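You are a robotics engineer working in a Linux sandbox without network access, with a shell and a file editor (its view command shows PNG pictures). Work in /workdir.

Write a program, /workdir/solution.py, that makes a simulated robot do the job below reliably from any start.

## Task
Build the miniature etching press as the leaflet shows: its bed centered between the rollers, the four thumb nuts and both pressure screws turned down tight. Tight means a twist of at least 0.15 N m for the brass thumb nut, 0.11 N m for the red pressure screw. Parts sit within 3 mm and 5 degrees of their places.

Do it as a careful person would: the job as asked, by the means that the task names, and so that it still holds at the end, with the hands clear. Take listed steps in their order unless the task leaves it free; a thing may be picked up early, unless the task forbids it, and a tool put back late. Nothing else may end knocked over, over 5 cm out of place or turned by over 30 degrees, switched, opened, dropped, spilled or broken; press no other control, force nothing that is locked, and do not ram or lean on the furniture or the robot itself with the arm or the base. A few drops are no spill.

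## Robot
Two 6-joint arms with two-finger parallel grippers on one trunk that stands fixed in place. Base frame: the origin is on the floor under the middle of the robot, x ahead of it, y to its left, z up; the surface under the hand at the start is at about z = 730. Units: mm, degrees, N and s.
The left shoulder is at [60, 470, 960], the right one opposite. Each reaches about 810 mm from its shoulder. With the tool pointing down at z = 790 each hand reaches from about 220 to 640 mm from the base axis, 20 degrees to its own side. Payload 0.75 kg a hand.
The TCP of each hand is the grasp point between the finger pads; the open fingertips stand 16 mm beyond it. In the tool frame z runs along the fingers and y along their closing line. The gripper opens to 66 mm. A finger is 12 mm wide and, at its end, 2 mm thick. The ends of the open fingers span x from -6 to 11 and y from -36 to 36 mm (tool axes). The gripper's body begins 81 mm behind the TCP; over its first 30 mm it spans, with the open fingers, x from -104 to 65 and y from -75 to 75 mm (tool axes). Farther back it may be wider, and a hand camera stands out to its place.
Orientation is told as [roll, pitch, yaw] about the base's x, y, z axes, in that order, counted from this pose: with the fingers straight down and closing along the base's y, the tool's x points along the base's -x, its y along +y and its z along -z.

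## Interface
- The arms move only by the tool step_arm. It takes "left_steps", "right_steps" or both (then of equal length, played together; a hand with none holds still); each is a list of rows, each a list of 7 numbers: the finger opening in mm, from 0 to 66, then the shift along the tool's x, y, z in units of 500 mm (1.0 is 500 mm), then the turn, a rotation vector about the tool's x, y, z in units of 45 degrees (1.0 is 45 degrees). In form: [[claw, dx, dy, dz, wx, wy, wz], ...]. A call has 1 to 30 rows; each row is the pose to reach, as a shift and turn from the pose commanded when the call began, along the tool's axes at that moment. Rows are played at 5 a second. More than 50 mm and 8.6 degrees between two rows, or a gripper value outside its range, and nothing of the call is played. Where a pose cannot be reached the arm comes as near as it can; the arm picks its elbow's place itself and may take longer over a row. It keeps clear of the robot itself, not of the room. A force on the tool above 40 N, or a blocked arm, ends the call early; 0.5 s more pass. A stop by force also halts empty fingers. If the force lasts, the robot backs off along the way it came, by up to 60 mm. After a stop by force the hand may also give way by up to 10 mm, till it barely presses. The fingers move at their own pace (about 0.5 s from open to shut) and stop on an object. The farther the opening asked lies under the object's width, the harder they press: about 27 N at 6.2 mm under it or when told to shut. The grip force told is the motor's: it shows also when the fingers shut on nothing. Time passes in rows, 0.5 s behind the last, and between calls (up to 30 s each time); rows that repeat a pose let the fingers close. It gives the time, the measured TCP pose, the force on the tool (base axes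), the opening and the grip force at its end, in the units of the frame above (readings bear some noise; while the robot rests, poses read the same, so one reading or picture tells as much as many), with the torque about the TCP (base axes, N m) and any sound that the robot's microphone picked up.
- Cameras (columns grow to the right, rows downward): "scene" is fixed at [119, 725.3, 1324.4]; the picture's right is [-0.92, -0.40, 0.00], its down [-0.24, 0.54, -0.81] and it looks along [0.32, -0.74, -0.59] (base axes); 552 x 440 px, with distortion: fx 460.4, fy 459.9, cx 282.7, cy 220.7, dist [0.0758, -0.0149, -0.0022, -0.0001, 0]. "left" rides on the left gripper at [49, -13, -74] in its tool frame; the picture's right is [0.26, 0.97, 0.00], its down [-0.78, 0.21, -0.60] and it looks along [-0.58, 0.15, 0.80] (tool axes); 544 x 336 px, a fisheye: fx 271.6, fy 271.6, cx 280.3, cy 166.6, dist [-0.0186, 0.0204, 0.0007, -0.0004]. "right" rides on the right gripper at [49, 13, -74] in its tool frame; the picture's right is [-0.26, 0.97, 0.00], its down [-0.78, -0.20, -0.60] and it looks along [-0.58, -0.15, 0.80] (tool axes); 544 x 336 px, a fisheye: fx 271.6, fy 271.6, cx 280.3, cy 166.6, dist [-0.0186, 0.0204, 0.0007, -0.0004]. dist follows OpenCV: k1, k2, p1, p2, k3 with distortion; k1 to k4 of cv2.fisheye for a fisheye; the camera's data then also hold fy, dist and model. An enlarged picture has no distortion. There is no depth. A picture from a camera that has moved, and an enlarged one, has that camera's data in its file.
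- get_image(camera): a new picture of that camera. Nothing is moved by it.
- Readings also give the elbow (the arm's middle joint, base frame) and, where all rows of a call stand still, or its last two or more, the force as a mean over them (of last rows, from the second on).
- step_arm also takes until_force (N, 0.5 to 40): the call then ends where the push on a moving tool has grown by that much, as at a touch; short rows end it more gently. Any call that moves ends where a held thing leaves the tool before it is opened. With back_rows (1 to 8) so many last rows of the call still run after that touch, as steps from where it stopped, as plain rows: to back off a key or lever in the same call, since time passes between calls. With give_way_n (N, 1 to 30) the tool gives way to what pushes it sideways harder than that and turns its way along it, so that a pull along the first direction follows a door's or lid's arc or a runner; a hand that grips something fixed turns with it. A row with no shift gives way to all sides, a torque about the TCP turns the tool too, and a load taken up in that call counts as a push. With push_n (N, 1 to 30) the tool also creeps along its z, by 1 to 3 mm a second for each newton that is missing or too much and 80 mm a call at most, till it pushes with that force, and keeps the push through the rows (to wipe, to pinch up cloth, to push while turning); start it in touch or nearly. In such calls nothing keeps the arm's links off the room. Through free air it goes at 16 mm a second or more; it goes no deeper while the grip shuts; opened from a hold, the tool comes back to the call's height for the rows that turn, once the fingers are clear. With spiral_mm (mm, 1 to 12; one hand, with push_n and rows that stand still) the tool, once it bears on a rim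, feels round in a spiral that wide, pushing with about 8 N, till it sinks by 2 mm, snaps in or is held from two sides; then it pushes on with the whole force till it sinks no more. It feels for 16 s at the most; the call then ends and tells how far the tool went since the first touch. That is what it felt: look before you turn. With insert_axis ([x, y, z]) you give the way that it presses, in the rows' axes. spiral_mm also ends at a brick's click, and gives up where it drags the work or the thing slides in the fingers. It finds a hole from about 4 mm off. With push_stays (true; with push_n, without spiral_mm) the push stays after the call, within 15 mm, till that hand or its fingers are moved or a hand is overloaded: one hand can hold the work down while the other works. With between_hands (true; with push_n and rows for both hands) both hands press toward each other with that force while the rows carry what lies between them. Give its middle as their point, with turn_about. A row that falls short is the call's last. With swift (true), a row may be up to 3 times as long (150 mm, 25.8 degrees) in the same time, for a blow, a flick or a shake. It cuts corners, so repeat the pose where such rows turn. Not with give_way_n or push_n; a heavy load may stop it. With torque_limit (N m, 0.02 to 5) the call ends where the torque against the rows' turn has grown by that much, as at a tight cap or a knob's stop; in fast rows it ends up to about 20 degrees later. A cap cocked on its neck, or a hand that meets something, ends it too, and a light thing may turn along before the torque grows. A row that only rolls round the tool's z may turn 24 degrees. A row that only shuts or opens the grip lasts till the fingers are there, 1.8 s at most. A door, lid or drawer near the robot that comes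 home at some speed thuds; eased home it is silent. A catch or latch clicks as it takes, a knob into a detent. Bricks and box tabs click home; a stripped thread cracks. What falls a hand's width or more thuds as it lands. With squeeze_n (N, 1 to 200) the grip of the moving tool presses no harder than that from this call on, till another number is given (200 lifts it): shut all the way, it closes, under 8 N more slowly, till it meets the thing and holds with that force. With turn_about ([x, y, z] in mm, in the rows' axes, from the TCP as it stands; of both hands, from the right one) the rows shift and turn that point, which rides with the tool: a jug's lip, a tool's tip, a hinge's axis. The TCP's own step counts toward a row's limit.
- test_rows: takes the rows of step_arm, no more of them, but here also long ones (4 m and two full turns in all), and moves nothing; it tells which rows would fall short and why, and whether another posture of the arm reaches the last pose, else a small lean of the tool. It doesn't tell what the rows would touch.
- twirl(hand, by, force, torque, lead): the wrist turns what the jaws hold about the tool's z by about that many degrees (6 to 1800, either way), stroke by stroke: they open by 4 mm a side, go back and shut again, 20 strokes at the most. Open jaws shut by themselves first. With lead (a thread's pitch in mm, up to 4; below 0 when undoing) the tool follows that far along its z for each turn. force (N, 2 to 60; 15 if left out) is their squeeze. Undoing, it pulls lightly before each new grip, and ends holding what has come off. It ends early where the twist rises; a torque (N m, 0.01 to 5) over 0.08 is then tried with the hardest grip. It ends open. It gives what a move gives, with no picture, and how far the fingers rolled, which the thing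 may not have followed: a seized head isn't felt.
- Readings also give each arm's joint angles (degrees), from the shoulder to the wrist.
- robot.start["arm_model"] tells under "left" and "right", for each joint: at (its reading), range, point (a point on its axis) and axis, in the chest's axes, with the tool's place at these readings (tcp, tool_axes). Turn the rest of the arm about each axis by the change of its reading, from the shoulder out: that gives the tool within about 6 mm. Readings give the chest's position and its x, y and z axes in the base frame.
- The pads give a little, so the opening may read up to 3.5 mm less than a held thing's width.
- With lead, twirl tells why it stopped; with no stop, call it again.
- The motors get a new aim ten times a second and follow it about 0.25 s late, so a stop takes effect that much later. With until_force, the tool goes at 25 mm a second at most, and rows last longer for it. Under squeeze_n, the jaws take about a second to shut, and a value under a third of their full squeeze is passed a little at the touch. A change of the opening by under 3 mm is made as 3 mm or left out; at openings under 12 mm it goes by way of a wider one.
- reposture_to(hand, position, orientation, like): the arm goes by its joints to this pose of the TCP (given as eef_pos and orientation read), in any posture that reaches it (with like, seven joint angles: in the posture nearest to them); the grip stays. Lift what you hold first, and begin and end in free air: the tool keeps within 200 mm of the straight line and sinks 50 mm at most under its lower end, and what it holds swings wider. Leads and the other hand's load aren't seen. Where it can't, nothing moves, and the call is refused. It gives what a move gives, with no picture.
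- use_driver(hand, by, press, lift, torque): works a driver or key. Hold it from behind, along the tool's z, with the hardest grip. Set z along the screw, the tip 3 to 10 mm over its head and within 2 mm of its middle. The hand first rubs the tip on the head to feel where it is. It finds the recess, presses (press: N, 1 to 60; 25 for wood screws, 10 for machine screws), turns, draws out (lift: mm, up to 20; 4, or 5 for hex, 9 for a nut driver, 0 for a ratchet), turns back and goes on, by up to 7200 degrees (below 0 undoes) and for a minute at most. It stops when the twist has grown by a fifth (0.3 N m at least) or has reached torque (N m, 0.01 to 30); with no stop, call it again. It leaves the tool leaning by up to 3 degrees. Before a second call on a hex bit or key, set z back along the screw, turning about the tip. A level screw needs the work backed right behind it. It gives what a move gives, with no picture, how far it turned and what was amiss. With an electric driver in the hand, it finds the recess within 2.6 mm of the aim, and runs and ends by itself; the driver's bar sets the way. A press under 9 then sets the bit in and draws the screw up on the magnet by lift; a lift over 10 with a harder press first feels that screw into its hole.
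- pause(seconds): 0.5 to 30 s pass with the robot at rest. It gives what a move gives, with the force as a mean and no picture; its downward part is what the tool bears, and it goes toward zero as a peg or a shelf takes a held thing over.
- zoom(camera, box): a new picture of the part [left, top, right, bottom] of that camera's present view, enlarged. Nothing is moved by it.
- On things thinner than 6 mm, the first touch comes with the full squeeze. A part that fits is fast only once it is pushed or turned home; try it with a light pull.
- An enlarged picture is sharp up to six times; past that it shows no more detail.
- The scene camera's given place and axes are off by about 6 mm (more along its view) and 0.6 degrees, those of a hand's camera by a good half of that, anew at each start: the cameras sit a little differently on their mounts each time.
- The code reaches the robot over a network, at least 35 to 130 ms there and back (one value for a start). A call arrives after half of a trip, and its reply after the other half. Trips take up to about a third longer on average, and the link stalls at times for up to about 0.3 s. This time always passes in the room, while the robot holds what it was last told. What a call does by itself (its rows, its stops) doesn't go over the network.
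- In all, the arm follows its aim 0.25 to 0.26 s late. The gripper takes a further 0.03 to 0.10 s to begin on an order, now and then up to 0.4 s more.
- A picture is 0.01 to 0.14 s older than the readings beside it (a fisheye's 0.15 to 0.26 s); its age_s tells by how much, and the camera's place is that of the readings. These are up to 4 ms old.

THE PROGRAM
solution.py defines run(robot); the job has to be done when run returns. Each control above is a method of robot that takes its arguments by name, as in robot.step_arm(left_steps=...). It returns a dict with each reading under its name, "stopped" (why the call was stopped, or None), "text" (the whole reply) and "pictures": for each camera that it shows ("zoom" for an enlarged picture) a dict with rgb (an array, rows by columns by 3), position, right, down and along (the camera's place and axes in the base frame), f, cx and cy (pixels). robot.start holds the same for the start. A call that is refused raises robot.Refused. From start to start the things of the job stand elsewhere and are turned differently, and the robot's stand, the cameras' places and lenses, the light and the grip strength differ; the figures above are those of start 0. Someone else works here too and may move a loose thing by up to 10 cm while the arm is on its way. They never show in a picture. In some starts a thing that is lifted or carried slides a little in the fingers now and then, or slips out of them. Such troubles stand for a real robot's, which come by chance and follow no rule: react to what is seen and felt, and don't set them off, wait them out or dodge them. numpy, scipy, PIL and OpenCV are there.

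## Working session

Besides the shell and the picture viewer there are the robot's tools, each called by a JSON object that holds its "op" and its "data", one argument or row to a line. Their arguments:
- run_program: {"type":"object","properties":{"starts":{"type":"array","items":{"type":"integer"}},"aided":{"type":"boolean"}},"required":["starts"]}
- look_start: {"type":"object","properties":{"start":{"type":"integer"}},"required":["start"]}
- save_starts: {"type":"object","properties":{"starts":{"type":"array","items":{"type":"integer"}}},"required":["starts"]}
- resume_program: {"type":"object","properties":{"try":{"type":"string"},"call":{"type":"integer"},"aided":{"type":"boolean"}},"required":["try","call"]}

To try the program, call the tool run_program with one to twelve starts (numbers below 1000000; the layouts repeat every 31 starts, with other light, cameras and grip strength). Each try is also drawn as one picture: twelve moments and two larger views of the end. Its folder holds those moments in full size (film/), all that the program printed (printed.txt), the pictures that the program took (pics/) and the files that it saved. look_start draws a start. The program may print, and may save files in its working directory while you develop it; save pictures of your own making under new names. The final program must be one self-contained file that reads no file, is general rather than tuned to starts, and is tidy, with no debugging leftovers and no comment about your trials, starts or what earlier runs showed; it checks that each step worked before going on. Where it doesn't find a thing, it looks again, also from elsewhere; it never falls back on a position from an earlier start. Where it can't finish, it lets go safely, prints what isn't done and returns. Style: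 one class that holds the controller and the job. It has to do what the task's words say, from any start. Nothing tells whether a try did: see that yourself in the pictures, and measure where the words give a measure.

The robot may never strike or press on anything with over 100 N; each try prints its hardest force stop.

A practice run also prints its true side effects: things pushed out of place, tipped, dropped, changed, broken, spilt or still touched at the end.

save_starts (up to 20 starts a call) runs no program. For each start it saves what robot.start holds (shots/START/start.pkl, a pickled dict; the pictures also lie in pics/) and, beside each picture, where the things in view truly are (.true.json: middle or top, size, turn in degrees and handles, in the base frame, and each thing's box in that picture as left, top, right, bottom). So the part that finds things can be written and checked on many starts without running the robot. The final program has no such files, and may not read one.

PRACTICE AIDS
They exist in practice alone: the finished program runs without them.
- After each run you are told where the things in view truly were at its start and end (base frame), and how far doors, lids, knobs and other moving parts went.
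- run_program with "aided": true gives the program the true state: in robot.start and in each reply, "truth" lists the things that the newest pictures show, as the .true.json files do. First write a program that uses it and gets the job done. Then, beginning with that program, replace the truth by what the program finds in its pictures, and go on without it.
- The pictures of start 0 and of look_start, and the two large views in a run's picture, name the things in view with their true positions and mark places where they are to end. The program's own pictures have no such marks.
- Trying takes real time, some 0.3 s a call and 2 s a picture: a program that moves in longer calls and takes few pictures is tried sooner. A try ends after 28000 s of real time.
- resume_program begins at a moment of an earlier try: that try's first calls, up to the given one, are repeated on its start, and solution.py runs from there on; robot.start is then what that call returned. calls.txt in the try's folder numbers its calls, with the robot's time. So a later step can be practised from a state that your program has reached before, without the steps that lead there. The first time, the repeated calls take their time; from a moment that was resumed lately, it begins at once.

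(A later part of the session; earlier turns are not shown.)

```bash
cd /workdir && ls && wc -l src/* dev/*.py && cat build.sh
```

```text
__pycache__
build.sh
dev
mont.py
pics
runs
shots
show.sh
solution.py
src
start0
   125 src/a_geo.py
   267 src/b_shape.py
   168 src/c_vis.py
   156 src/d_core.py
   289 src/e_look.py
   339 src/f_plan.py
    91 dev/base.py
    30 dev/c1.py
    28 dev/dims.py
    20 dev/e1.py
    31 dev/e2.py
    27 dev/e3.py
    25 dev/e4.py
    25 dev/f1.py
    45 dev/f2.py
    58 dev/geo.py
    74 dev/harness.py
    11 dev/hops.py
    13 dev/hops2.py
    26 dev/k1.py
    32 dev/k2.py
    24 dev/k3.py
  1344 dev/lib.py
    44 dev/m0.py
    13 dev/replay.py
    11 dev/t1.py
     9 dev/t2.py
    34 dev/util.py
   237 dev/vis.py
    15 dev/x1.py
    20 dev/x10.py
     7 dev/x2.py
    24 dev/x3.py
    16 dev/x4.py
    29 dev/x5.py
    27 dev/x6.py
    22 dev/x7.py
    14 dev/x8.py
    20 dev/x9.py
  3790 total
#!/bin/sh
cd /workdir; cat src/[a-z]_*.py > dev/lib.py
if [ -n "$1" ]; then cat dev/lib.py dev/harness.py dev/$1.py > solution.py; else cp dev/lib.py solution.py; fi
python3 -m py_compile solution.py
```

```bash
cd /workdir && cat src/a_geo.py src/b_shape.py
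```

```text
"""Builds the miniature etching press with two soft arms, guided by the hand cameras.

Poses are 4x4 matrices in mm; angles are in degrees.
"""
from functools import lru_cache
from itertools import product
from types import SimpleNamespace as Record

import cv2
import numpy as np
from scipy.optimize import least_squares
from scipy.spatial import ConvexHull
from scipy.spatial.transform import Rotation

TABLE = 730.


# ---------------------------------------------------------------- poses

def rot(axis, degrees):
    c, s = np.cos(np.radians(degrees)), np.sin(np.radians(degrees))
    i, j = {'x': (1, 2), 'y': (2, 0), 'z': (0, 1)}[axis]
    pose = np.eye(4)
    pose[i, i], pose[i, j], pose[j, i], pose[j, j] = c, -s, s, c
    return pose


def shift(x=0., y=0., z=0.):
    pose = np.eye(4)
    pose[:3, 3] = x, y, z
    return pose


def twist(v):
    """The pose for a shift and a rotation vector."""
    pose = shift(*v[:3])
    pose[:3, :3] = Rotation.from_rotvec(np.array(v[3:], float), degrees=True).as_matrix()
    return pose


def untwist(pose):
    return np.r_[pose[:3, 3], Rotation.from_matrix(pose[:3, :3]).as_rotvec(degrees=True)]


def inv(pose):
    back = np.eye(4)
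    back[:3, :3] = pose[:3, :3].T
    back[:3, 3] = -pose[:3, :3].T @ pose[:3, 3]
    return back


def apply(pose, points):
    return np.asarray(points, float) @ pose[:3, :3].T + pose[:3, 3]


def unit(v):
    v = np.asarray(v, float)
    return v / (np.linalg.norm(v, axis=-1, keepdims=True) + 1e-12)


def norm(v):
    return float(np.linalg.norm(v))


def wrap(angle, period=360.):
    return (angle + period / 2) % period - period / 2


def angle(a, b):
    return float(np.degrees(np.arccos(np.clip(unit(a) @ unit(b), -1, 1))))


def heading(v):
    return float(np.degrees(np.arctan2(v[1], v[0])))


def placed(pose, position):
    """The same orientation at another position."""
    return shift(*(np.asarray(position, float) - pose[:3, 3])) @ pose


def aligned(pose, own, way):
    """The pose, turned about its origin as little as it takes to point its vector `own` along `way`."""
    now = pose[:3, :3] @ own
    return placed(twist([0, 0, 0, *unit(np.cross(now, way)) * angle(now, way)]) @ pose, pose[:3, 3])


def blend(a, b, share):
    return a @ twist(untwist(inv(a) @ b) * share)


UP = np.array([0., 0., 1.])
DOWN = rot('y', 180)
NUDGES = [twist(.01 * row) for row in np.eye(6)]


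# ---------------------------------------------------------------- the arms' links

UPPER_ARM, FOREARM, HAND = np.array([60., 0., 300.]), 300., 199.8
JOINT_LOW, JOINT_HIGH = np.array([-170, -95, 24, -165, 14, -168.]), np.array([170, 66, 170, 165, 120, 168.])


def shoulder(side):
    return np.array([60., 470. * side, 960.])


def forward(side, q):
    return (shift(*shoulder(side)) @ rot('z', -side * q[0]) @ rot('y', q[1]) @ shift(*UPPER_ARM) @ rot('y', q[2])
            @ shift(z=FOREARM) @ rot('z', -side * q[3]) @ rot('y', q[4]) @ rot('z', -side * q[5]) @ shift(z=HAND))


def wrist(side, pose):
    """The wrist as seen from the shoulder."""
    return pose[:3, 3] - HAND * pose[:3, 2] - shoulder(side)


def inverse(side, pose):
    w, upper = wrist(side, pose), norm(UPPER_ARM)
    crook = np.arctan2(UPPER_ARM[0], UPPER_ARM[2])
    bend = np.arccos(np.clip((w @ w - upper ** 2 - FOREARM ** 2) / (2 * upper * FOREARM), -1, 1))
    lean = np.arctan2(np.hypot(w[0], w[1]), w[2]) - np.arctan2(FOREARM * np.sin(bend), upper + FOREARM * np.cos(bend))
    rest = (rot('z', heading(w)) @ rot('y', np.degrees(lean + bend))).T @ pose
    return np.array([-side * heading(w), np.degrees(lean - crook), np.degrees(bend + crook), -side * heading(rest[:2, 2]),
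                     angle(rest[:3, 2], UP), -side * heading([-rest[2, 0], rest[2, 1]])])


# ---------------------------------------------------------------- shapes made of convex pieces

def piece(corners=None, lines=(), rings=(), rods=()):
    hulls = [] if corners is None else [np.asarray(corners, float)]
    return Record(hulls=hulls, solids=[np.unique(ConvexHull(h).equations.round(5), axis=0) for h in hulls],
                  lines=list(lines), rings=list(rings), rods=list(rods))


def join(*pieces):
    shape = Record(**{key: sum((getattr(p, key) for p in pieces), []) for key in ('hulls', 'solids', 'lines', 'rings', 'rods')})
    shape.corners, shape.samples = np.concatenate(shape.hulls), {}
    shape.radius = np.linalg.norm(shape.corners, axis=1).max()
    return shape


def loft(a, b):
    """The solid between two outlines with matching corners."""
    a, b = np.array(a, float), np.array(b, float)
    return piece(np.r_[a, b], [line for i in range(len(a)) for line in ((a[i], a[i - 1]), (b[i], b[i - 1]), (a[i], b[i]))])


def prism(outline, y0, y1):
    return loft(*([(x, y, z) for x, z in outline] for y in (y0, y1)))


def block(x0, x1, y0, y1, z0, z1):
    return prism([(x0, z0), (x1, z0), (x1, z1), (x0, z1)], y0, y1)


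def circle(centre, axis, radius):
    u = unit(np.cross(axis, [1, .1, .2])) * radius
    return np.array(centre, float), u, np.cross(unit(axis), u)


def ring(centre, radius):
    return piece(rings=[circle(centre, UP, radius)])


def rod(a, b, radius, rims=(0, 1)):
    a, b = np.array(a, float), np.array(b, float)
    _, u, v = circle(a, b - a, radius)
    t = np.arange(16)[:, None] * np.pi / 8
    rim = np.cos(t) * u + np.sin(t) * v
    return piece(np.r_[a + rim, b + rim], rings=[((a, b)[i], u, v) for i in rims], rods=[(a, b, radius)])


def spaced(a, b, step):
    n = int(norm(b - a) / step + .5)
    return a + (b - a) * ((np.arange(n) + .75) / (n + .5))[:, None]


def edges(shape, step, eye=None):
    """Points on a shape's edges, and on the outlines of its rods as seen from eye, with their directions."""
    if step not in shape.samples:
        points = [spaced(a, b, step) for a, b in shape.lines]
        ways = [np.tile(unit(b - a), (len(p), 1)) for p, (a, b) in zip(points, shape.lines)]
        for centre, u, v in shape.rings:
            n = max(10, int(2 * np.pi * norm(u) / step))
            t = np.arange(n)[:, None] * 2 * np.pi / n
            points.append(centre + np.cos(t) * u + np.sin(t) * v)
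            ways.append(unit(np.cos(t) * v - np.sin(t) * u))
        shape.samples[step] = np.concatenate(points), np.concatenate(ways)
    points, ways = ([part] for part in shape.samples[step])
    for a, b, radius in shape.rods if eye is not None else ():
        axis, spine = unit(b - a), spaced(a, b, step)
        out = eye - a - axis * ((eye - a) @ axis)
        c = min(radius / (norm(out) + 1e-9), 1.)
        for s in (-1, 1):
            points.append(spine + radius * (c * unit(out) + s * np.sqrt(1 - c * c) * np.cross(axis, unit(out))))
            ways.append(np.tile(axis, (len(spine), 1)))
    return np.concatenate(points), np.concatenate(ways)


def hides(shape, points, eye, grow):
    """Which of the points the shape, grown by so much, hides from eye (all in its own axes)."""
    hidden = np.zeros(len(points), bool)
    for planes in shape.solids:
        near = points @ planes[:, :3].T + planes[:, 3] - grow
        slope = planes[:, :3] @ eye + planes[:, 3] - grow - near
        cut = -near / np.where(np.abs(slope) < 1e-9, 1e-9, slope)
        hidden |= np.where(slope < 0, cut, 0).max(1) < np.where(slope >= 0, cut, 1).min(1)
    return hidden


def gap(a, pose_a, b, pose_b, enough=25.):
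    """About how much room there is between two shapes; below zero they overlap."""
    room = enough
    for first, second, into in ((a, b, inv(pose_b) @ pose_a), (b, a, inv(pose_a) @ pose_b)):
        points = apply(into, np.r_[first.corners, edges(first, 4.)[0]])
        points = points[((points > second.corners.min(0) - room) & (points < second.corners.max(0) + room)).all(1)]
        for planes in second.solids if len(points) else ():
            room = min(room, (points @ planes[:, :3].T + planes[:, 3]).max(1).min())
    return room


def frame_shape():
    pieces = [block(-85, 85, -60, 60, 0, 9.5)]
    for y in (-1, 1):
        pieces.append(block(-10.6, 10.6, y * 36.2, y * 48, 9.5, 17.9))
        for x in (-1, 1):
            pieces += [prism([(x * 10.6, 9.5), (x * 48, 9.5), (x * 40, 82.2), (x * 10.6, 82.2)], y * 36.2, y * 48),
                       rod((x * 30, y * 42, 82.2), (x * 30, y * 42, 103), 2.9, rims=(0,)), ring((x * 30, y * 42, 104), 2.2),
                       block(x * 62.9, x * 73.6, y * 29.5, y * 35.7, 9.5, 47.2)]
    return join(*pieces, *(block(x * 62.2, x * 74, -29.5, 29.5, 9.5, 43.2) for x in (-1, 1)))


def bearing_shape(half, floor, throat, mouth, flare, up):
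    """A flanged U whose mouth points along up * z; floor and flare are heights from its back."""
    back, top = -up * half, up * half
    pieces = []
    for y0, y1, x in ((-9.5, -6.5, 13.9), (6.5, 9.5, 13.9), (-6.5, 6.5, 10.)):
        pieces.append(block(-x, x, y0, y1, back, back + up * floor))
        pieces += [prism([(s * throat, back + up * floor), (s * x, back + up * floor), (s * x, top), (s * mouth, top),
                          (s * throat, back + up * flare)], y0, y1) for s in (-1, 1)]
    return join(*pieces)


def bridge_shape():
    return join(block(-42, 42, -8, 8, -5, 4.9), rod((0, 0, 4.9), (0, 0, 8.1), 6.8), ring((0, 0, 8.1), 2.75),
                ring((0, 0, 8.1), 4.05), *(ring((x, 0, z), 3.43) for x in (-30, 30) for z in (-5, 4.9)))


def nut_shape():
    return join(rod((0, 0, -7), (0, 0, -2), 5.1, rims=(0,)), rod((0, 0, -2), (0, 0, 6.2), 9.7),
                ring((0, 0, 7), 8.93), ring((0, 0, 7), 4.), ring((0, 0, 6.2), 3.2))


def screw_shape():
    return join(rod((0, 0, -22), (0, 0, -6), 3., rims=(0,)), rod((0, 0, -6), (0, 0, 12), 6., rims=(0,)),
                rod((0, 0, 12), (0, 0, 20.9), 12.7), ring((0, 0, 22), 11.85))


def roller_shape(wheel):
    pieces = [rod((0, -31, 0), (0, 31, 0), 13.), rod((0, 31, 0), (0, 53.7, 0), 4.95, rims=(1,)),
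              rod((0, -31, 0), (0, -62 if wheel else -53.7, 0), 4.95, rims=(1,))]
    return join(*pieces, *[rod((0, -62, 0), (0, -73.8, 0), 21.2)] * wheel)


def finger_point(x, up, side, opening, outer):
    return np.array([x, side * (opening / 2 + (min(1.6 + .44 * up, 16 + .12 * up) if outer else .05 + .095 * up)), 16 - up])


def finger_outline(up, back, front, side, opening):
    return [finger_point(x, up, side, opening, outer) for x, outer in ((back, 0), (front, 0), (front, 1), (back, 1))]


def tip_shape(opening):
    """The tapering ends of both fingers, in the tool's axes."""
    pieces = []
    for side in (-1, 1):
        a, b = (finger_outline(up, -1.5 - .344 * up, 8.4 + .2 * up, side, opening) for up in (0, 42))
        window = [(finger_point(2.35, 18, side, opening, 0), finger_point(x, 42, side, opening, 0)) for x in (7.25, -6.05)]
        pieces.append(piece(a + b, [*zip(a, b), *window, (a[0], a[1]), (a[1], a[2])]))
    return join(*pieces)


@lru_cache(None)
def finger_shape(opening):
    levels = (42, -16, 17), (49, -18, 19), (56, -20, 26.5), (66, -23, 28.5), (80, -24, 17), (97, -22, 20)
    return join(tip_shape(opening), *(loft(finger_outline(*low, side, opening), finger_outline(*high, side, opening))
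                                      for side in (-1, 1) for low, high in zip(levels, levels[1:])))


@lru_cache(None)
def hand_shape(opening):
    """Fingers, their rail, the wrist, the camera and the housing opposite it."""
    return join(finger_shape(opening), block(-22, 22, -75, 75, -108, -81), block(-28, 28, -32, 32, -200, -108),
                block(40, 65, -23, 23, -94, -68), block(-104, -28, -28, 28, -155, -105))


def rest_shape():
    return join(block(-62, 62, -58, 58, 0, 6), *(block(-54, 54, y - 3, y + 3, 6, 20) for y in (-43, 43)))


def screw_block_shape():
    return join(block(-50, 50, -18, 18, 0, 22), *(ring((x, 0, 22), 3.6) for x in (-26, 26)))


def grasps(point, width, turn=0, tilts=(0,), cost=0., lead=3.4):
    """Tool poses in a thing's axes with the fingertips at a point, closing along its y axis turned by `turn`."""
    return [Record(tool=shift(*point) @ rot('z', turn) @ rot('y', tilt) @ DOWN @ rot('z', flip) @ shift(-lead, 0, -16),
                   width=width, cost=cost) for tilt in tilts for flip in (0, 180)]


def lying(height, axis='x', degrees=0.):
    return shift(z=height) @ rot(axis, degrees)


ALL_ROUND, HALF_TURN = range(0, 360, 10), [np.eye(4), rot('z', 180)]
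SPINS, ROLLS = [rot('z', a) for a in range(0, 360, 15)], [rot('y', a) for a in ALL_ROUND]
ROLLER_TILTS = 0, -10, 10, -20, 20

# The sorts of things. area: of its patch of colour in mm^2; middle: of that patch; alike: turns that leave it the same;
# rests: the ways it can lie, the usual one first; grasps: for putting it in place; handles: only for moving it about.
FRAME = Record(name='frame', shape=frame_shape(), colour='blue', count=1, area=(9000, 60000), middle=(0, 0, 30),
               alike=HALF_TURN, rests=[lying(0)], grasps=[], handles=[])
LOWER = Record(name='lower bearing', shape=bearing_shape(8.9, 6.6, 5.4, 7.6, 13.8, 1), colour='brass', count=2,
               area=(150, 1500), middle=(0, 0, 0), alike=HALF_TURN,
               rests=[lying(9), lying(9.5, 'x', 90), lying(14, 'y', 90), lying(9, 'x', 180)],
               grasps=grasps((0, 0, -5.5), 19, 0, (0, -10, 10)),
               handles=grasps((0, 0, -5), 19, 0, ALL_ROUND) + grasps((0, 7, 0), 27.8, 90, ALL_ROUND, 1))
UPPER = Record(name='upper bearing', shape=bearing_shape(10.9, 9.4, 5.55, 8.65, 16, -1), colour='grey', count=2,
               area=(200, 1700), middle=(0, 0, 0), alike=HALF_TURN,
               rests=[lying(11), lying(9.5, 'x', 90), lying(14, 'y', 90), lying(11, 'x', 180)],
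               grasps=grasps((0, 0, 5), 19, 0, (0, -10, 10)),
               handles=grasps((0, 0, 5), 19, 0, ALL_ROUND) + grasps((0, 7, 0), 27.8, 90, ALL_ROUND, 1))
BRIDGE = Record(name='bridge', shape=bridge_shape(), colour='blue', count=2, area=(350, 2800), middle=(0, 0, 0),
                alike=HALF_TURN, rests=[lying(5), lying(8, 'x', 90), lying(8, 'x', 180)],
                grasps=grasps((0, 0, -1.5), 16, 0, (0, -10, 10)),
                handles=grasps((0, 0, 0), 16, 0, ALL_ROUND) + grasps((20, 0, 0), 16, 0, ALL_ROUND, .5))
NUT = Record(name='thumb nut', shape=nut_shape(), colour='brass', count=4, area=(40, 800), middle=(0, 0, 0), alike=SPINS,
             rests=[lying(7), lying(9.7, 'x', 90), lying(7, 'x', 180)],
             grasps=grasps((0, 0, -.5), 19.4, lead=2)[:1], handles=grasps((0, 0, 1), 19.4, 0, ALL_ROUND))
SCREW = Record(name='pressure screw', shape=screw_shape(), colour='red', count=2, area=(150, 1200), middle=(0, 0, 17),
               alike=SPINS, rests=[lying(28), lying(7.5, 'x', 73), lying(22, 'x', 180)],
               grasps=grasps((0, 0, 13.5), 25.4, lead=2)[:1], handles=grasps((0, 0, 13), 25.4, 0, ALL_ROUND))
WHEEL = Record(name='handwheel roller', shape=roller_shape(True), colour='red', count=1, area=(300, 2200),
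               middle=(0, -68, 0), alike=ROLLS, rests=[lying(25), lying(15.6, 'x', -4.9)],
               grasps=grasps((0, -4, -4), 26, 90, ROLLER_TILTS), handles=[])
ROLLER = Record(name='plain roller', shape=roller_shape(False), colour='grey', count=1, area=(500, 3500),
                middle=(0, 0, 0), alike=ROLLS + [rot('z', 180) @ roll for roll in ROLLS], rests=[lying(25), lying(13)],
                grasps=grasps((0, 0, -4), 26, 90, ROLLER_TILTS), handles=[])
BED = Record(name='bed', shape=join(block(-95, 95, -29, 29, -4, 4)), colour='orange', count=1, area=(5000, 16000),
             middle=(0, 0, 0), alike=HALF_TURN, rests=[lying(4)],
             grasps=grasps((55, 0, -1), 58, 0, (0, 10, 20)) + grasps((85, 0, -1), 58, 0, (0, -10, 10, 20), 3),
             handles=grasps((0, 0, -1), 58, 0, range(-40, 41, 10)) + grasps((45, 0, -1), 58, 0, range(-40, 41, 10), 1))
REST = Record(name='roller rest', shape=rest_shape(), colour='wood', count=1, area=(4500, 20000), middle=(0, 0, 0),
              alike=HALF_TURN, rests=[lying(0)], grasps=[], handles=[])
BLOCK = Record(name='screw block', shape=screw_block_shape(), colour='wood', count=1, area=(1300, 7000),
               middle=(0, 0, 15), alike=HALF_TURN, rests=[lying(0)], grasps=[], handles=[])
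KINDS = FRAME, BED, BRIDGE, LOWER, UPPER, NUT, SCREW, WHEEL, ROLLER, BLOCK, REST


def seats(kind, places, height, entry, drop=0.):
    """Places in the frame's axes; a part first meets the frame at the height `entry` and is let go `drop` above its place."""
    return [Record(kind=kind, pose=shift(x, y, height), entry=entry - height, drop=drop) for x, y in places]


MIDDLE, SIDES, STUDS = [(0, 0)], [(0, -42), (0, 42)], [(30, 42), (-30, -42), (-30, 42), (30, -42)]
LAID = (seats(LOWER, SIDES, 26.9, 91.2) + seats(WHEEL, MIDDLE, 29.6, 49) + seats(BED, MIDDLE, 47.2, 51.3)
        + seats(ROLLER, MIDDLE, 64.2, 66) + seats(UPPER, SIDES, 67.6, 93.2, 7) + seats(BRIDGE, SIDES, 87.2, 109))
SCREWED = seats(NUT, STUDS, 99.1, 111) + seats(SCREW, SIDES, 100.5, 117.2)
HOLES = seats(SCREW, [(-26, 0), (26, 0)], 28, 44, 1)
PLATFORM = join(block(-100, 185, -700, 700, 600, 843))


def home_side(kind):
    """The side whose arm usually handles that kind."""
    return 1 if kind in (LOWER, UPPER, BRIDGE, BED) else -1


def nearest_alike(kind, pose, other):
    """Of the poses that put a thing just where `pose` does, the one turned most like `other`."""
    if kind.alike is SPINS:
        return aligned(placed(other, pose[:3, 3]), UP, pose[:3, 2])
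    if kind in (WHEEL, ROLLER):
        way = pose[:3, 1] * (np.sign(pose[:3, 1] @ other[:3, 1]) if kind is ROLLER else 1)
        return aligned(placed(other, pose[:3, 3]), [0, 1, 0], way)
    return max((pose @ turn for turn in kind.alike), key=lambda p: np.trace(p[:3, :3].T @ other[:3, :3]))


def difference(kind, pose, other):
    """How far apart two poses of a thing are, in mm and degrees."""
    way = untwist(inv(nearest_alike(kind, pose, other)) @ other)
    return norm(way[:3]), norm(way[3:])
```

```bash
cd /workdir && cat src/c_vis.py src/d_core.py
```

```text
# ---------------------------------------------------------------- pictures (points are in the camera's axes)

def make_view(picture):
    told = shift(*picture['position'])
    told[:3, :3] = Rotation.from_matrix(np.array([picture[k] for k in ('right', 'down', 'along')]).T).as_matrix()
    rgb = np.ascontiguousarray(picture['rgb'])
    r, g, b = np.moveaxis(np.log(cv2.GaussianBlur(rgb.astype(np.float32), (0, 0), .8) + 14), 2, 0)
    return Record(rgb=rgb, told=told, size=np.array(rgb.shape[1::-1]), tone=np.dstack([(r + g + b) / 3, 1.2 * (r - g), .9 * (b - g)]),
                  f=np.array([picture['f'], picture.get('fy', picture['f'])]), centre=np.array([picture['cx'], picture['cy']]),
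                  fisheye=np.r_[picture['dist'][::-1], 1] if picture.get('model') == 'fisheye' else None, responses={})


def project(view, points):
    p = np.atleast_2d(points)
    if view.fisheye is None:
        return p[:, :2] / np.maximum(p[:, 2:], 1.) * view.f + view.centre
    r = np.hypot(p[:, 0], p[:, 1]) + 1e-9
    t = np.arctan2(r, p[:, 2])
    return p[:, :2] * (t * np.polyval(view.fisheye, t * t) / r)[:, None] * view.f + view.centre


def rays(view, pixels):
    xy = (np.atleast_2d(pixels) - view.centre) / view.f
    if view.fisheye is None:
        return unit(np.c_[xy, np.ones(len(xy))])
    t = bent = np.linalg.norm(xy, axis=1, keepdims=True) + 1e-9
    for _ in range(5):
        t = bent / np.polyval(view.fisheye, t * t)
    return np.c_[xy / bent * np.sin(t), np.cos(t)]


def inside(view, pixels, margin=3):
    return ((pixels >= margin) & (pixels <= view.size - 1 - margin)).all(-1)


def visible(view, shape, pose, blockers, spacing=6.):
    """The edge points that the picture should show, and their directions, in the shape's axes."""
    eye = inv(pose)[:3, 3]
    step = float(2 ** (np.round(2 * np.log2(spacing * norm(pose[:3, 3]) / view.f[0])) / 2))
    points, ways = edges(shape, step, eye)
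    seen = apply(pose, points)
    keep = inside(view, project(view, seen)) & (seen[:, 2] > 15) & (np.abs((ways * unit(eye - points)).sum(1)) < .97)
    for other, place, grow in [(shape, pose, -.12), *blockers]:
        back = inv(place)
        keep[keep] = ~hides(other, apply(back, seen[keep]), back[:3, 3], grow)
    return points[keep], ways[keep]


def normals_at(view, pose, points, ways):
    pixels = project(view, apply(pose, points))
    along = unit(project(view, apply(pose, points + .2 * ways)) - pixels)
    return pixels, np.c_[-along[:, 1], along[:, 0]]


def match(view, pixels, normals, reach):
    """For each edge point: how far along its normal the likeliest colour step lies, and how clear that step is."""
    offsets = np.arange(-np.ceil(reach) - 2, np.ceil(reach) + 2.1)
    profile = 0
    for side in (-1.5, 0, 1.5):
        at = (pixels[:, None] + normals[:, None] * offsets[:, None] + side * normals[:, None, ::-1] * [1, -1]).astype(np.float32)
        profile = profile + cv2.remap(view.tone, at[..., 0], at[..., 1], cv2.INTER_LINEAR, borderMode=cv2.BORDER_REPLICATE) / 3
    slope = np.linalg.norm(profile[:, 2:] - profile[:, :-2], axis=2) / 2
    left, mid, right = slope[:, :-2], slope[:, 1:-1], slope[:, 2:]
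    peak = (mid >= left) & (mid > right) & (mid > .012)
    offset = np.where(peak, offsets[2:-2] + .5 * (left - right) / np.minimum(left - 2 * mid + right, -1e-9), 0)
    trust = peak * np.minimum(mid / .07, 1) * (1 + np.minimum(mid, .3))
    best = np.argmax(trust / (1 + (offset / (.4 * reach)) ** 2), axis=1)
    return offset[np.arange(len(best)), best], trust[np.arange(len(best)), best]


def stiffness(slack, pose=np.eye(4)):
    """The weight of a prior, in the axes of a thing at pose, that is off by slack (shifts, then turns) in outer axes."""
    axes = np.kron(np.eye(2), pose[:3, :3])
    return axes.T @ np.diag(1 / np.array(slack, float) ** 2) @ axes


def fit(view, shape, pose, blockers, stiff, reaches, prior=None):
    """Refines a pose on the picture's edges, looking as many pixels to either side as reaches gives for each round."""
    prior, information = pose if prior is None else prior, stiff
    for turn, reach in enumerate(reaches):
        if turn % 2 == 0:
            points, ways = visible(view, shape, pose, blockers)
        if len(points) < 12:
            return Record(pose=pose, score=0., count=len(points), information=information)
        pixels, normals = normals_at(view, pose, points, ways)
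        offset, trust = match(view, pixels, normals, reach)
        goal = (pixels * normals).sum(1) + offset
        for _ in range(3):
            place, *nudged = ((project(view, apply(pose @ n, points)) * normals).sum(1) for n in [np.eye(4), *NUDGES])
            jacobian = (np.array(nudged) - place).T / .01
            weight = .3 * trust / (1 + ((goal - place) / (.35 * reach)) ** 2) ** 2 * (2 / reach) ** 2
            information = jacobian.T @ (weight[:, None] * jacobian) + stiff
            pull = jacobian.T @ (weight * (goal - place)) - stiff @ untwist(inv(prior) @ pose)
            pose = pose @ twist(np.linalg.solve(information, pull))
    offset, trust = match(view, *normals_at(view, pose, points, ways), 3)
    score = float(np.mean(np.minimum(trust * 2, 1) * np.exp(-(offset / 2) ** 2)))
    return Record(pose=pose, score=score, count=len(points), information=information)


def responses(view, blur):
    """For eight edge directions: how near each pixel lies to such an edge."""
    if blur not in view.responses:
        gx, gy = (cv2.Sobel(view.tone, cv2.CV_32F, *d, scale=1 / 8) for d in ((1, 0), (0, 1)))
        xx, xy, yy = (gx * gx).sum(2), (gx * gy).sum(2), (gy * gy).sum(2)
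        power = xx + yy + 1e-9
        strength = np.clip((np.sqrt(power) - .012) / .05, 0, 1)
        maps = []
        for k in range(8):
            c, s = np.cos(k * np.pi / 8), np.sin(k * np.pi / 8)
            layer = (strength * ((c * c * xx + 2 * c * s * xy + s * s * yy) / power) ** 6).astype(np.float32)
            maps.append(cv2.GaussianBlur(cv2.dilate(layer, np.ones((blur | 1,) * 2, np.uint8)), (0, 0), .6 * blur))
        view.responses[blur] = np.array(maps)
    return view.responses[blur]


def search(view, shape, poses, blockers, radius, blur=5, keep=3):
    """The best of the poses, each shifted across the line of sight by up to radius pixels."""
    maps = np.pad(responses(view, blur), ((0, 0), (radius, radius), (radius, radius)))
    stride = max(1, blur * 3 // 4)
    grid = np.arange(-(radius // stride), radius // stride + 1) * stride
    found = []
    for pose in poses:
        points, ways = visible(view, shape, pose, blockers, spacing=10.)
        if len(points) < 10:
            continue
        pixels, normals = normals_at(view, pose, points, ways)
        way = np.round(np.arctan2(normals[:, 1], normals[:, 0]) * 8 / np.pi).astype(int) % 8
        u, v = (np.round(pixels).astype(int) + radius).T
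        score = maps[way[:, None, None], v[:, None, None] + grid[:, None], u[:, None, None] + grid].mean(0)
        dv, du = np.unravel_index(score.argmax(), score.shape)
        a, b = rays(view, [pixels.mean(0), pixels.mean(0) + [grid[du], grid[dv]]])
        found.append((score.max(), shift(*(b - a) * np.linalg.norm(apply(pose, points), axis=1).mean()) @ pose))
    return [pose for _, pose in sorted(found, key=lambda f: -f[0])[:keep]]


def colours(view, table):
    """A mask for each colour of the job, told from the table's own colour in this camera."""
    red, blue = view.tone[..., 1] - table[0], view.tone[..., 2] - table[1]
    return {'table': (np.hypot(red, blue) < .065) & (view.tone[..., 0] > 3.9),
            'blue': (red < -.12) & (blue > .1),
            'brass': (blue < -.17) & (blue < -.85 * red),
            'wood': (red > .17) & (blue < -.3 * red) & (blue > -.85 * red),
            'orange': (red > .33) & (red < .85) & (blue > -.4 * red),
            'red': (red > .75) & (blue > -.3 * red),
            'grey': (np.hypot(red - .11, blue - .07) < .075) & (red + blue > .08)}


def ground_points(view, camera, height=TABLE):
    """Where each pixel's ray meets the level at that height."""
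    v, u = np.mgrid[:view.size[1], :view.size[0]]
    ways = rays(view, np.c_[u.ravel(), v.ravel()]) @ camera[:3, :3].T
    points = camera[:3, 3] + ways * ((height - camera[2, 3]) / np.minimum(ways[:, 2:], -.05))
    return points.reshape(*u.shape, 3)


def silhouette(view, shape, pose):
    mask = np.zeros(view.size[::-1], np.uint8)
    for corners in shape.hulls:
        points = apply(pose, corners)
        if points[:, 2].min() > 5:
            cv2.fillConvexPoly(mask, cv2.convexHull(project(view, points).round().astype(np.int32)), 1)
    return mask > 0


def grown(mask, pixels):
    return cv2.dilate(mask.astype(np.uint8), cv2.getStructuringElement(cv2.MORPH_ELLIPSE, (2 * pixels + 1,) * 2)) > 0


# ---------------------------------------------------------------- the robot and the job

EYES = {'left': twist([48.8, -13.3, -73.8, -31.1, -24., 72.45]), 'right': twist([48.5, 11.7, -74.4, -25.6, -33.4, 100.8])}
DROOP = np.array([0, .5, .3, 0, .6, 0])
REACH, EASY = 594., 574.
CLEAR = TABLE + 150.
CELL, MAP_CORNER, MAP_SIZE = 4., np.array([120., -600.]), (180, 300)


class PressBuilder:
    """The controller for both arms, and the job."""

    def __init__(self, robot):
        self.robot, self.reading = robot, robot.start
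        self.left, self.right = self.arms = [
            Record(name=name, side=side, slots=slots, eye=EYES[name], opening=66., held=None, grip=None,
                   span=0., goal=None, droop=DROOP, command=None, lens=make_view(robot.start['pictures'][name]), table=None)
            for name, side, slots in (('left', 1, slice(0, 6)), ('right', -1, slice(6, 12)))]
        # What the joints' readings are off by, for both arms, then the frame's x, y and turn.
        self.belief = np.zeros(15)
        self.doubt = np.diag(np.r_[[2, 2, 2, 3.5, 3.5, 3.5] * 2, 50, 50, 20] ** 2)
        self.things, self.frame, self.middle, self.trail = [], None, None, None
        self.bare = np.zeros(MAP_SIZE, bool)

    # ------------------------------------------------------------ readings and motion

    def call(self, control, **arguments):
        reply = getattr(self.robot, control)(**arguments)
        if 'left_eef_pos' in reply:
            for arm in self.arms:
                key = arm.name + '_joint angles'
                moved = np.abs(np.subtract(reply[key], self.reading[key])).max()
                self.doubt[arm.slots, arm.slots] += np.eye(6) * min(.002 * moved, .1)
            self.reading = reply
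        return reply

    def read_joints(self, arm):
        pose = shift(*self.reading[arm.name + '_eef_pos'])
        pose[:3, :3] = Rotation.from_euler('xyz', self.reading[arm.name + '_orientation'], degrees=True).as_matrix()
        return inverse(arm.side, pose @ DOWN)

    def tool(self, arm):
        """Where the tool truly is."""
        return forward(arm.side, self.read_joints(arm) + self.belief[arm.slots])

    def camera(self, arm):
        return self.tool(arm) @ arm.eye

    def width(self, arm):
        return self.reading[arm.name + '_gripper_width']

    def reaches(self, arm, pose, limit=REACH):
        joints = inverse(arm.side, pose) - self.belief[arm.slots]
        return norm(wrist(arm.side, pose)) < limit and (joints > JOINT_LOW).all() and (joints < JOINT_HIGH).all()

    def drawn_in(self, arm, pose):
        """The pose, moved level toward the shoulder as far as it takes to be in reach."""
        x, y, z = wrist(arm.side, pose)
        over = np.hypot(x, y) - np.sqrt((REACH + 2) ** 2 - z * z)
        return shift(*unit([-x, -y]) * max(over, 0)) @ pose

    def aim(self, arm, pose):
        """The command that brings the tool to this true pose."""
        return forward(arm.side, inverse(arm.side, pose) - self.belief[arm.slots] - arm.droop)

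    def learn_droop(self, arm, share=1.):
        arm.droop = arm.droop + share * (self.read_joints(arm) - inverse(arm.side, arm.command) - arm.droop)

    def resync(self, arm, reply):
        """After a move that ended early the robot takes the pose it has reached as its command."""
        if reply['stopped'] or 'approached as far' in reply['text']:
            arm.command, arm.droop = forward(arm.side, self.read_joints(arm) - DROOP), DROOP
            raise RuntimeError(reply['stopped'] or 'a pose was out of reach')

    def play(self, arm, commands, **options):
        """Sends one row for each command."""
        for first in range(0, len(commands), 20):
            chunk = commands[first:first + 20]
            rows = [[float(arm.opening), *(untwist(inv(arm.command) @ c) / [500, 500, 500, 45, 45, 45]).tolist()] for c in chunk]
            self.resync(arm, self.call('step_arm', **{arm.name + '_steps': rows}, **options))
            arm.command = chunk[-1]

    def glide(self, arm, poses, pace=12., rest=1, **options):
        """Moves along straight lines through true poses, by `pace` mm a row."""
        commands = [arm.command]
        for goal in (self.aim(arm, pose) for pose in poses):
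            start = commands[-1]
            way = untwist(inv(start) @ goal)
            count = int(max(norm(way[:3]) / pace, norm(way[3:]) / 6)) + 1
            commands += [blend(start, goal, (k + 1) / count) for k in range(count)]
        self.play(arm, commands[1:] + commands[-1:] * rest, **options)

    def reposture(self, arm, pose):
        """Goes to a true pose by the joints; this also makes the commanded pose known again."""
        command = self.aim(arm, pose)
        reply = self.call('reposture_to', hand=arm.name, position=command[:3, 3].tolist(),
                          orientation=Rotation.from_matrix((command @ DOWN)[:3, :3]).as_euler('xyz', degrees=True).tolist(),
                          like=np.insert(inverse(arm.side, command), 2, 0).tolist())
        self.resync(arm, reply)
        arm.command = command

    def lowest(self, arm, pose):
        points = np.r_[hand_shape(66).corners, apply(arm.grip, arm.held.kind.shape.corners) if arm.held else np.zeros((0, 3))]
        return apply(pose, points)[:, 2].min()

    def travel(self, arm, pose):
        other = self.right if arm is self.left else self.left
        if self.tool(other)[1, 3] * other.side < 380:
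            self.park(other)
        self.swing(arm, pose)

    def swing(self, arm, pose, level=CLEAR):
        """Goes up, across and down to a pose."""
        arm.droop = DROOP
        ends = [self.tool(arm), pose]
        for extra in range(0, 100, 10):
            start, goal = (self.drawn_in(arm, shift(z=max(0, level + extra - self.lowest(arm, p))) @ p) for p in ends)
            way = np.linspace(inverse(arm.side, start), inverse(arm.side, goal), 9)
            if min(self.lowest(arm, forward(arm.side, q)) for q in way) > level - 8:
                break
        if start[2, 3] > ends[0][2, 3] + 8:
            self.glide(arm, [self.drawn_in(arm, placed(ends[0], [*ends[0][:2, 3], start[2, 3]]))], 30, 0)
        self.reposture(arm, goal)
        self.glide(arm, [pose], 25)

    def park(self, arm):
        self.swing(arm, shift(330, 450 * arm.side, TABLE + 230) @ DOWN)

    def set_opening(self, arm, opening, **options):
        arm.opening = opening
        self.play(arm, [arm.command], **options)

    def hop(self, arm, pose, rise=30., share=1.):
        """Comes down on a pose from above, always the same way, so that the joints' friction repeats and can be learnt."""
        out = unit([*wrist(arm.side, pose)[:2], 0])
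        above = self.drawn_in(arm, shift(z=rise) @ pose)
        aside = shift(*(15 * UP + 8 * np.cross(UP, out) - 12 * out)) @ above
        if not self.is_free(arm, aside, self.width(arm), arm.held):
            aside = shift(z=15) @ above
        self.glide(arm, [above, self.drawn_in(arm, aside), above, pose], 8)
        self.learn_droop(arm, share)

    def sink(self, arm, depth, press=5.):
        """Goes straight down by depth, asking for at most `press` mm more; returns how far short it stays."""
        level, asked, short = self.tool(arm)[2, 3] - depth, 0., depth
        while short > .6 and asked < depth + press - .5 and asked - (depth - short) < press + 2:
            step = min(max(short, 1.5), depth + press - asked, 15)
            count = int(step / 3) + 1
            self.play(arm, [shift(z=-step * (k + 1) / count) @ arm.command for k in range(count)])
            asked, short = asked + step, self.tool(arm)[2, 3] - level
        return short

    def rise(self, arm, height):
        self.glide(arm, [self.drawn_in(arm, shift(z=height) @ self.tool(arm))], 10, 0)
```

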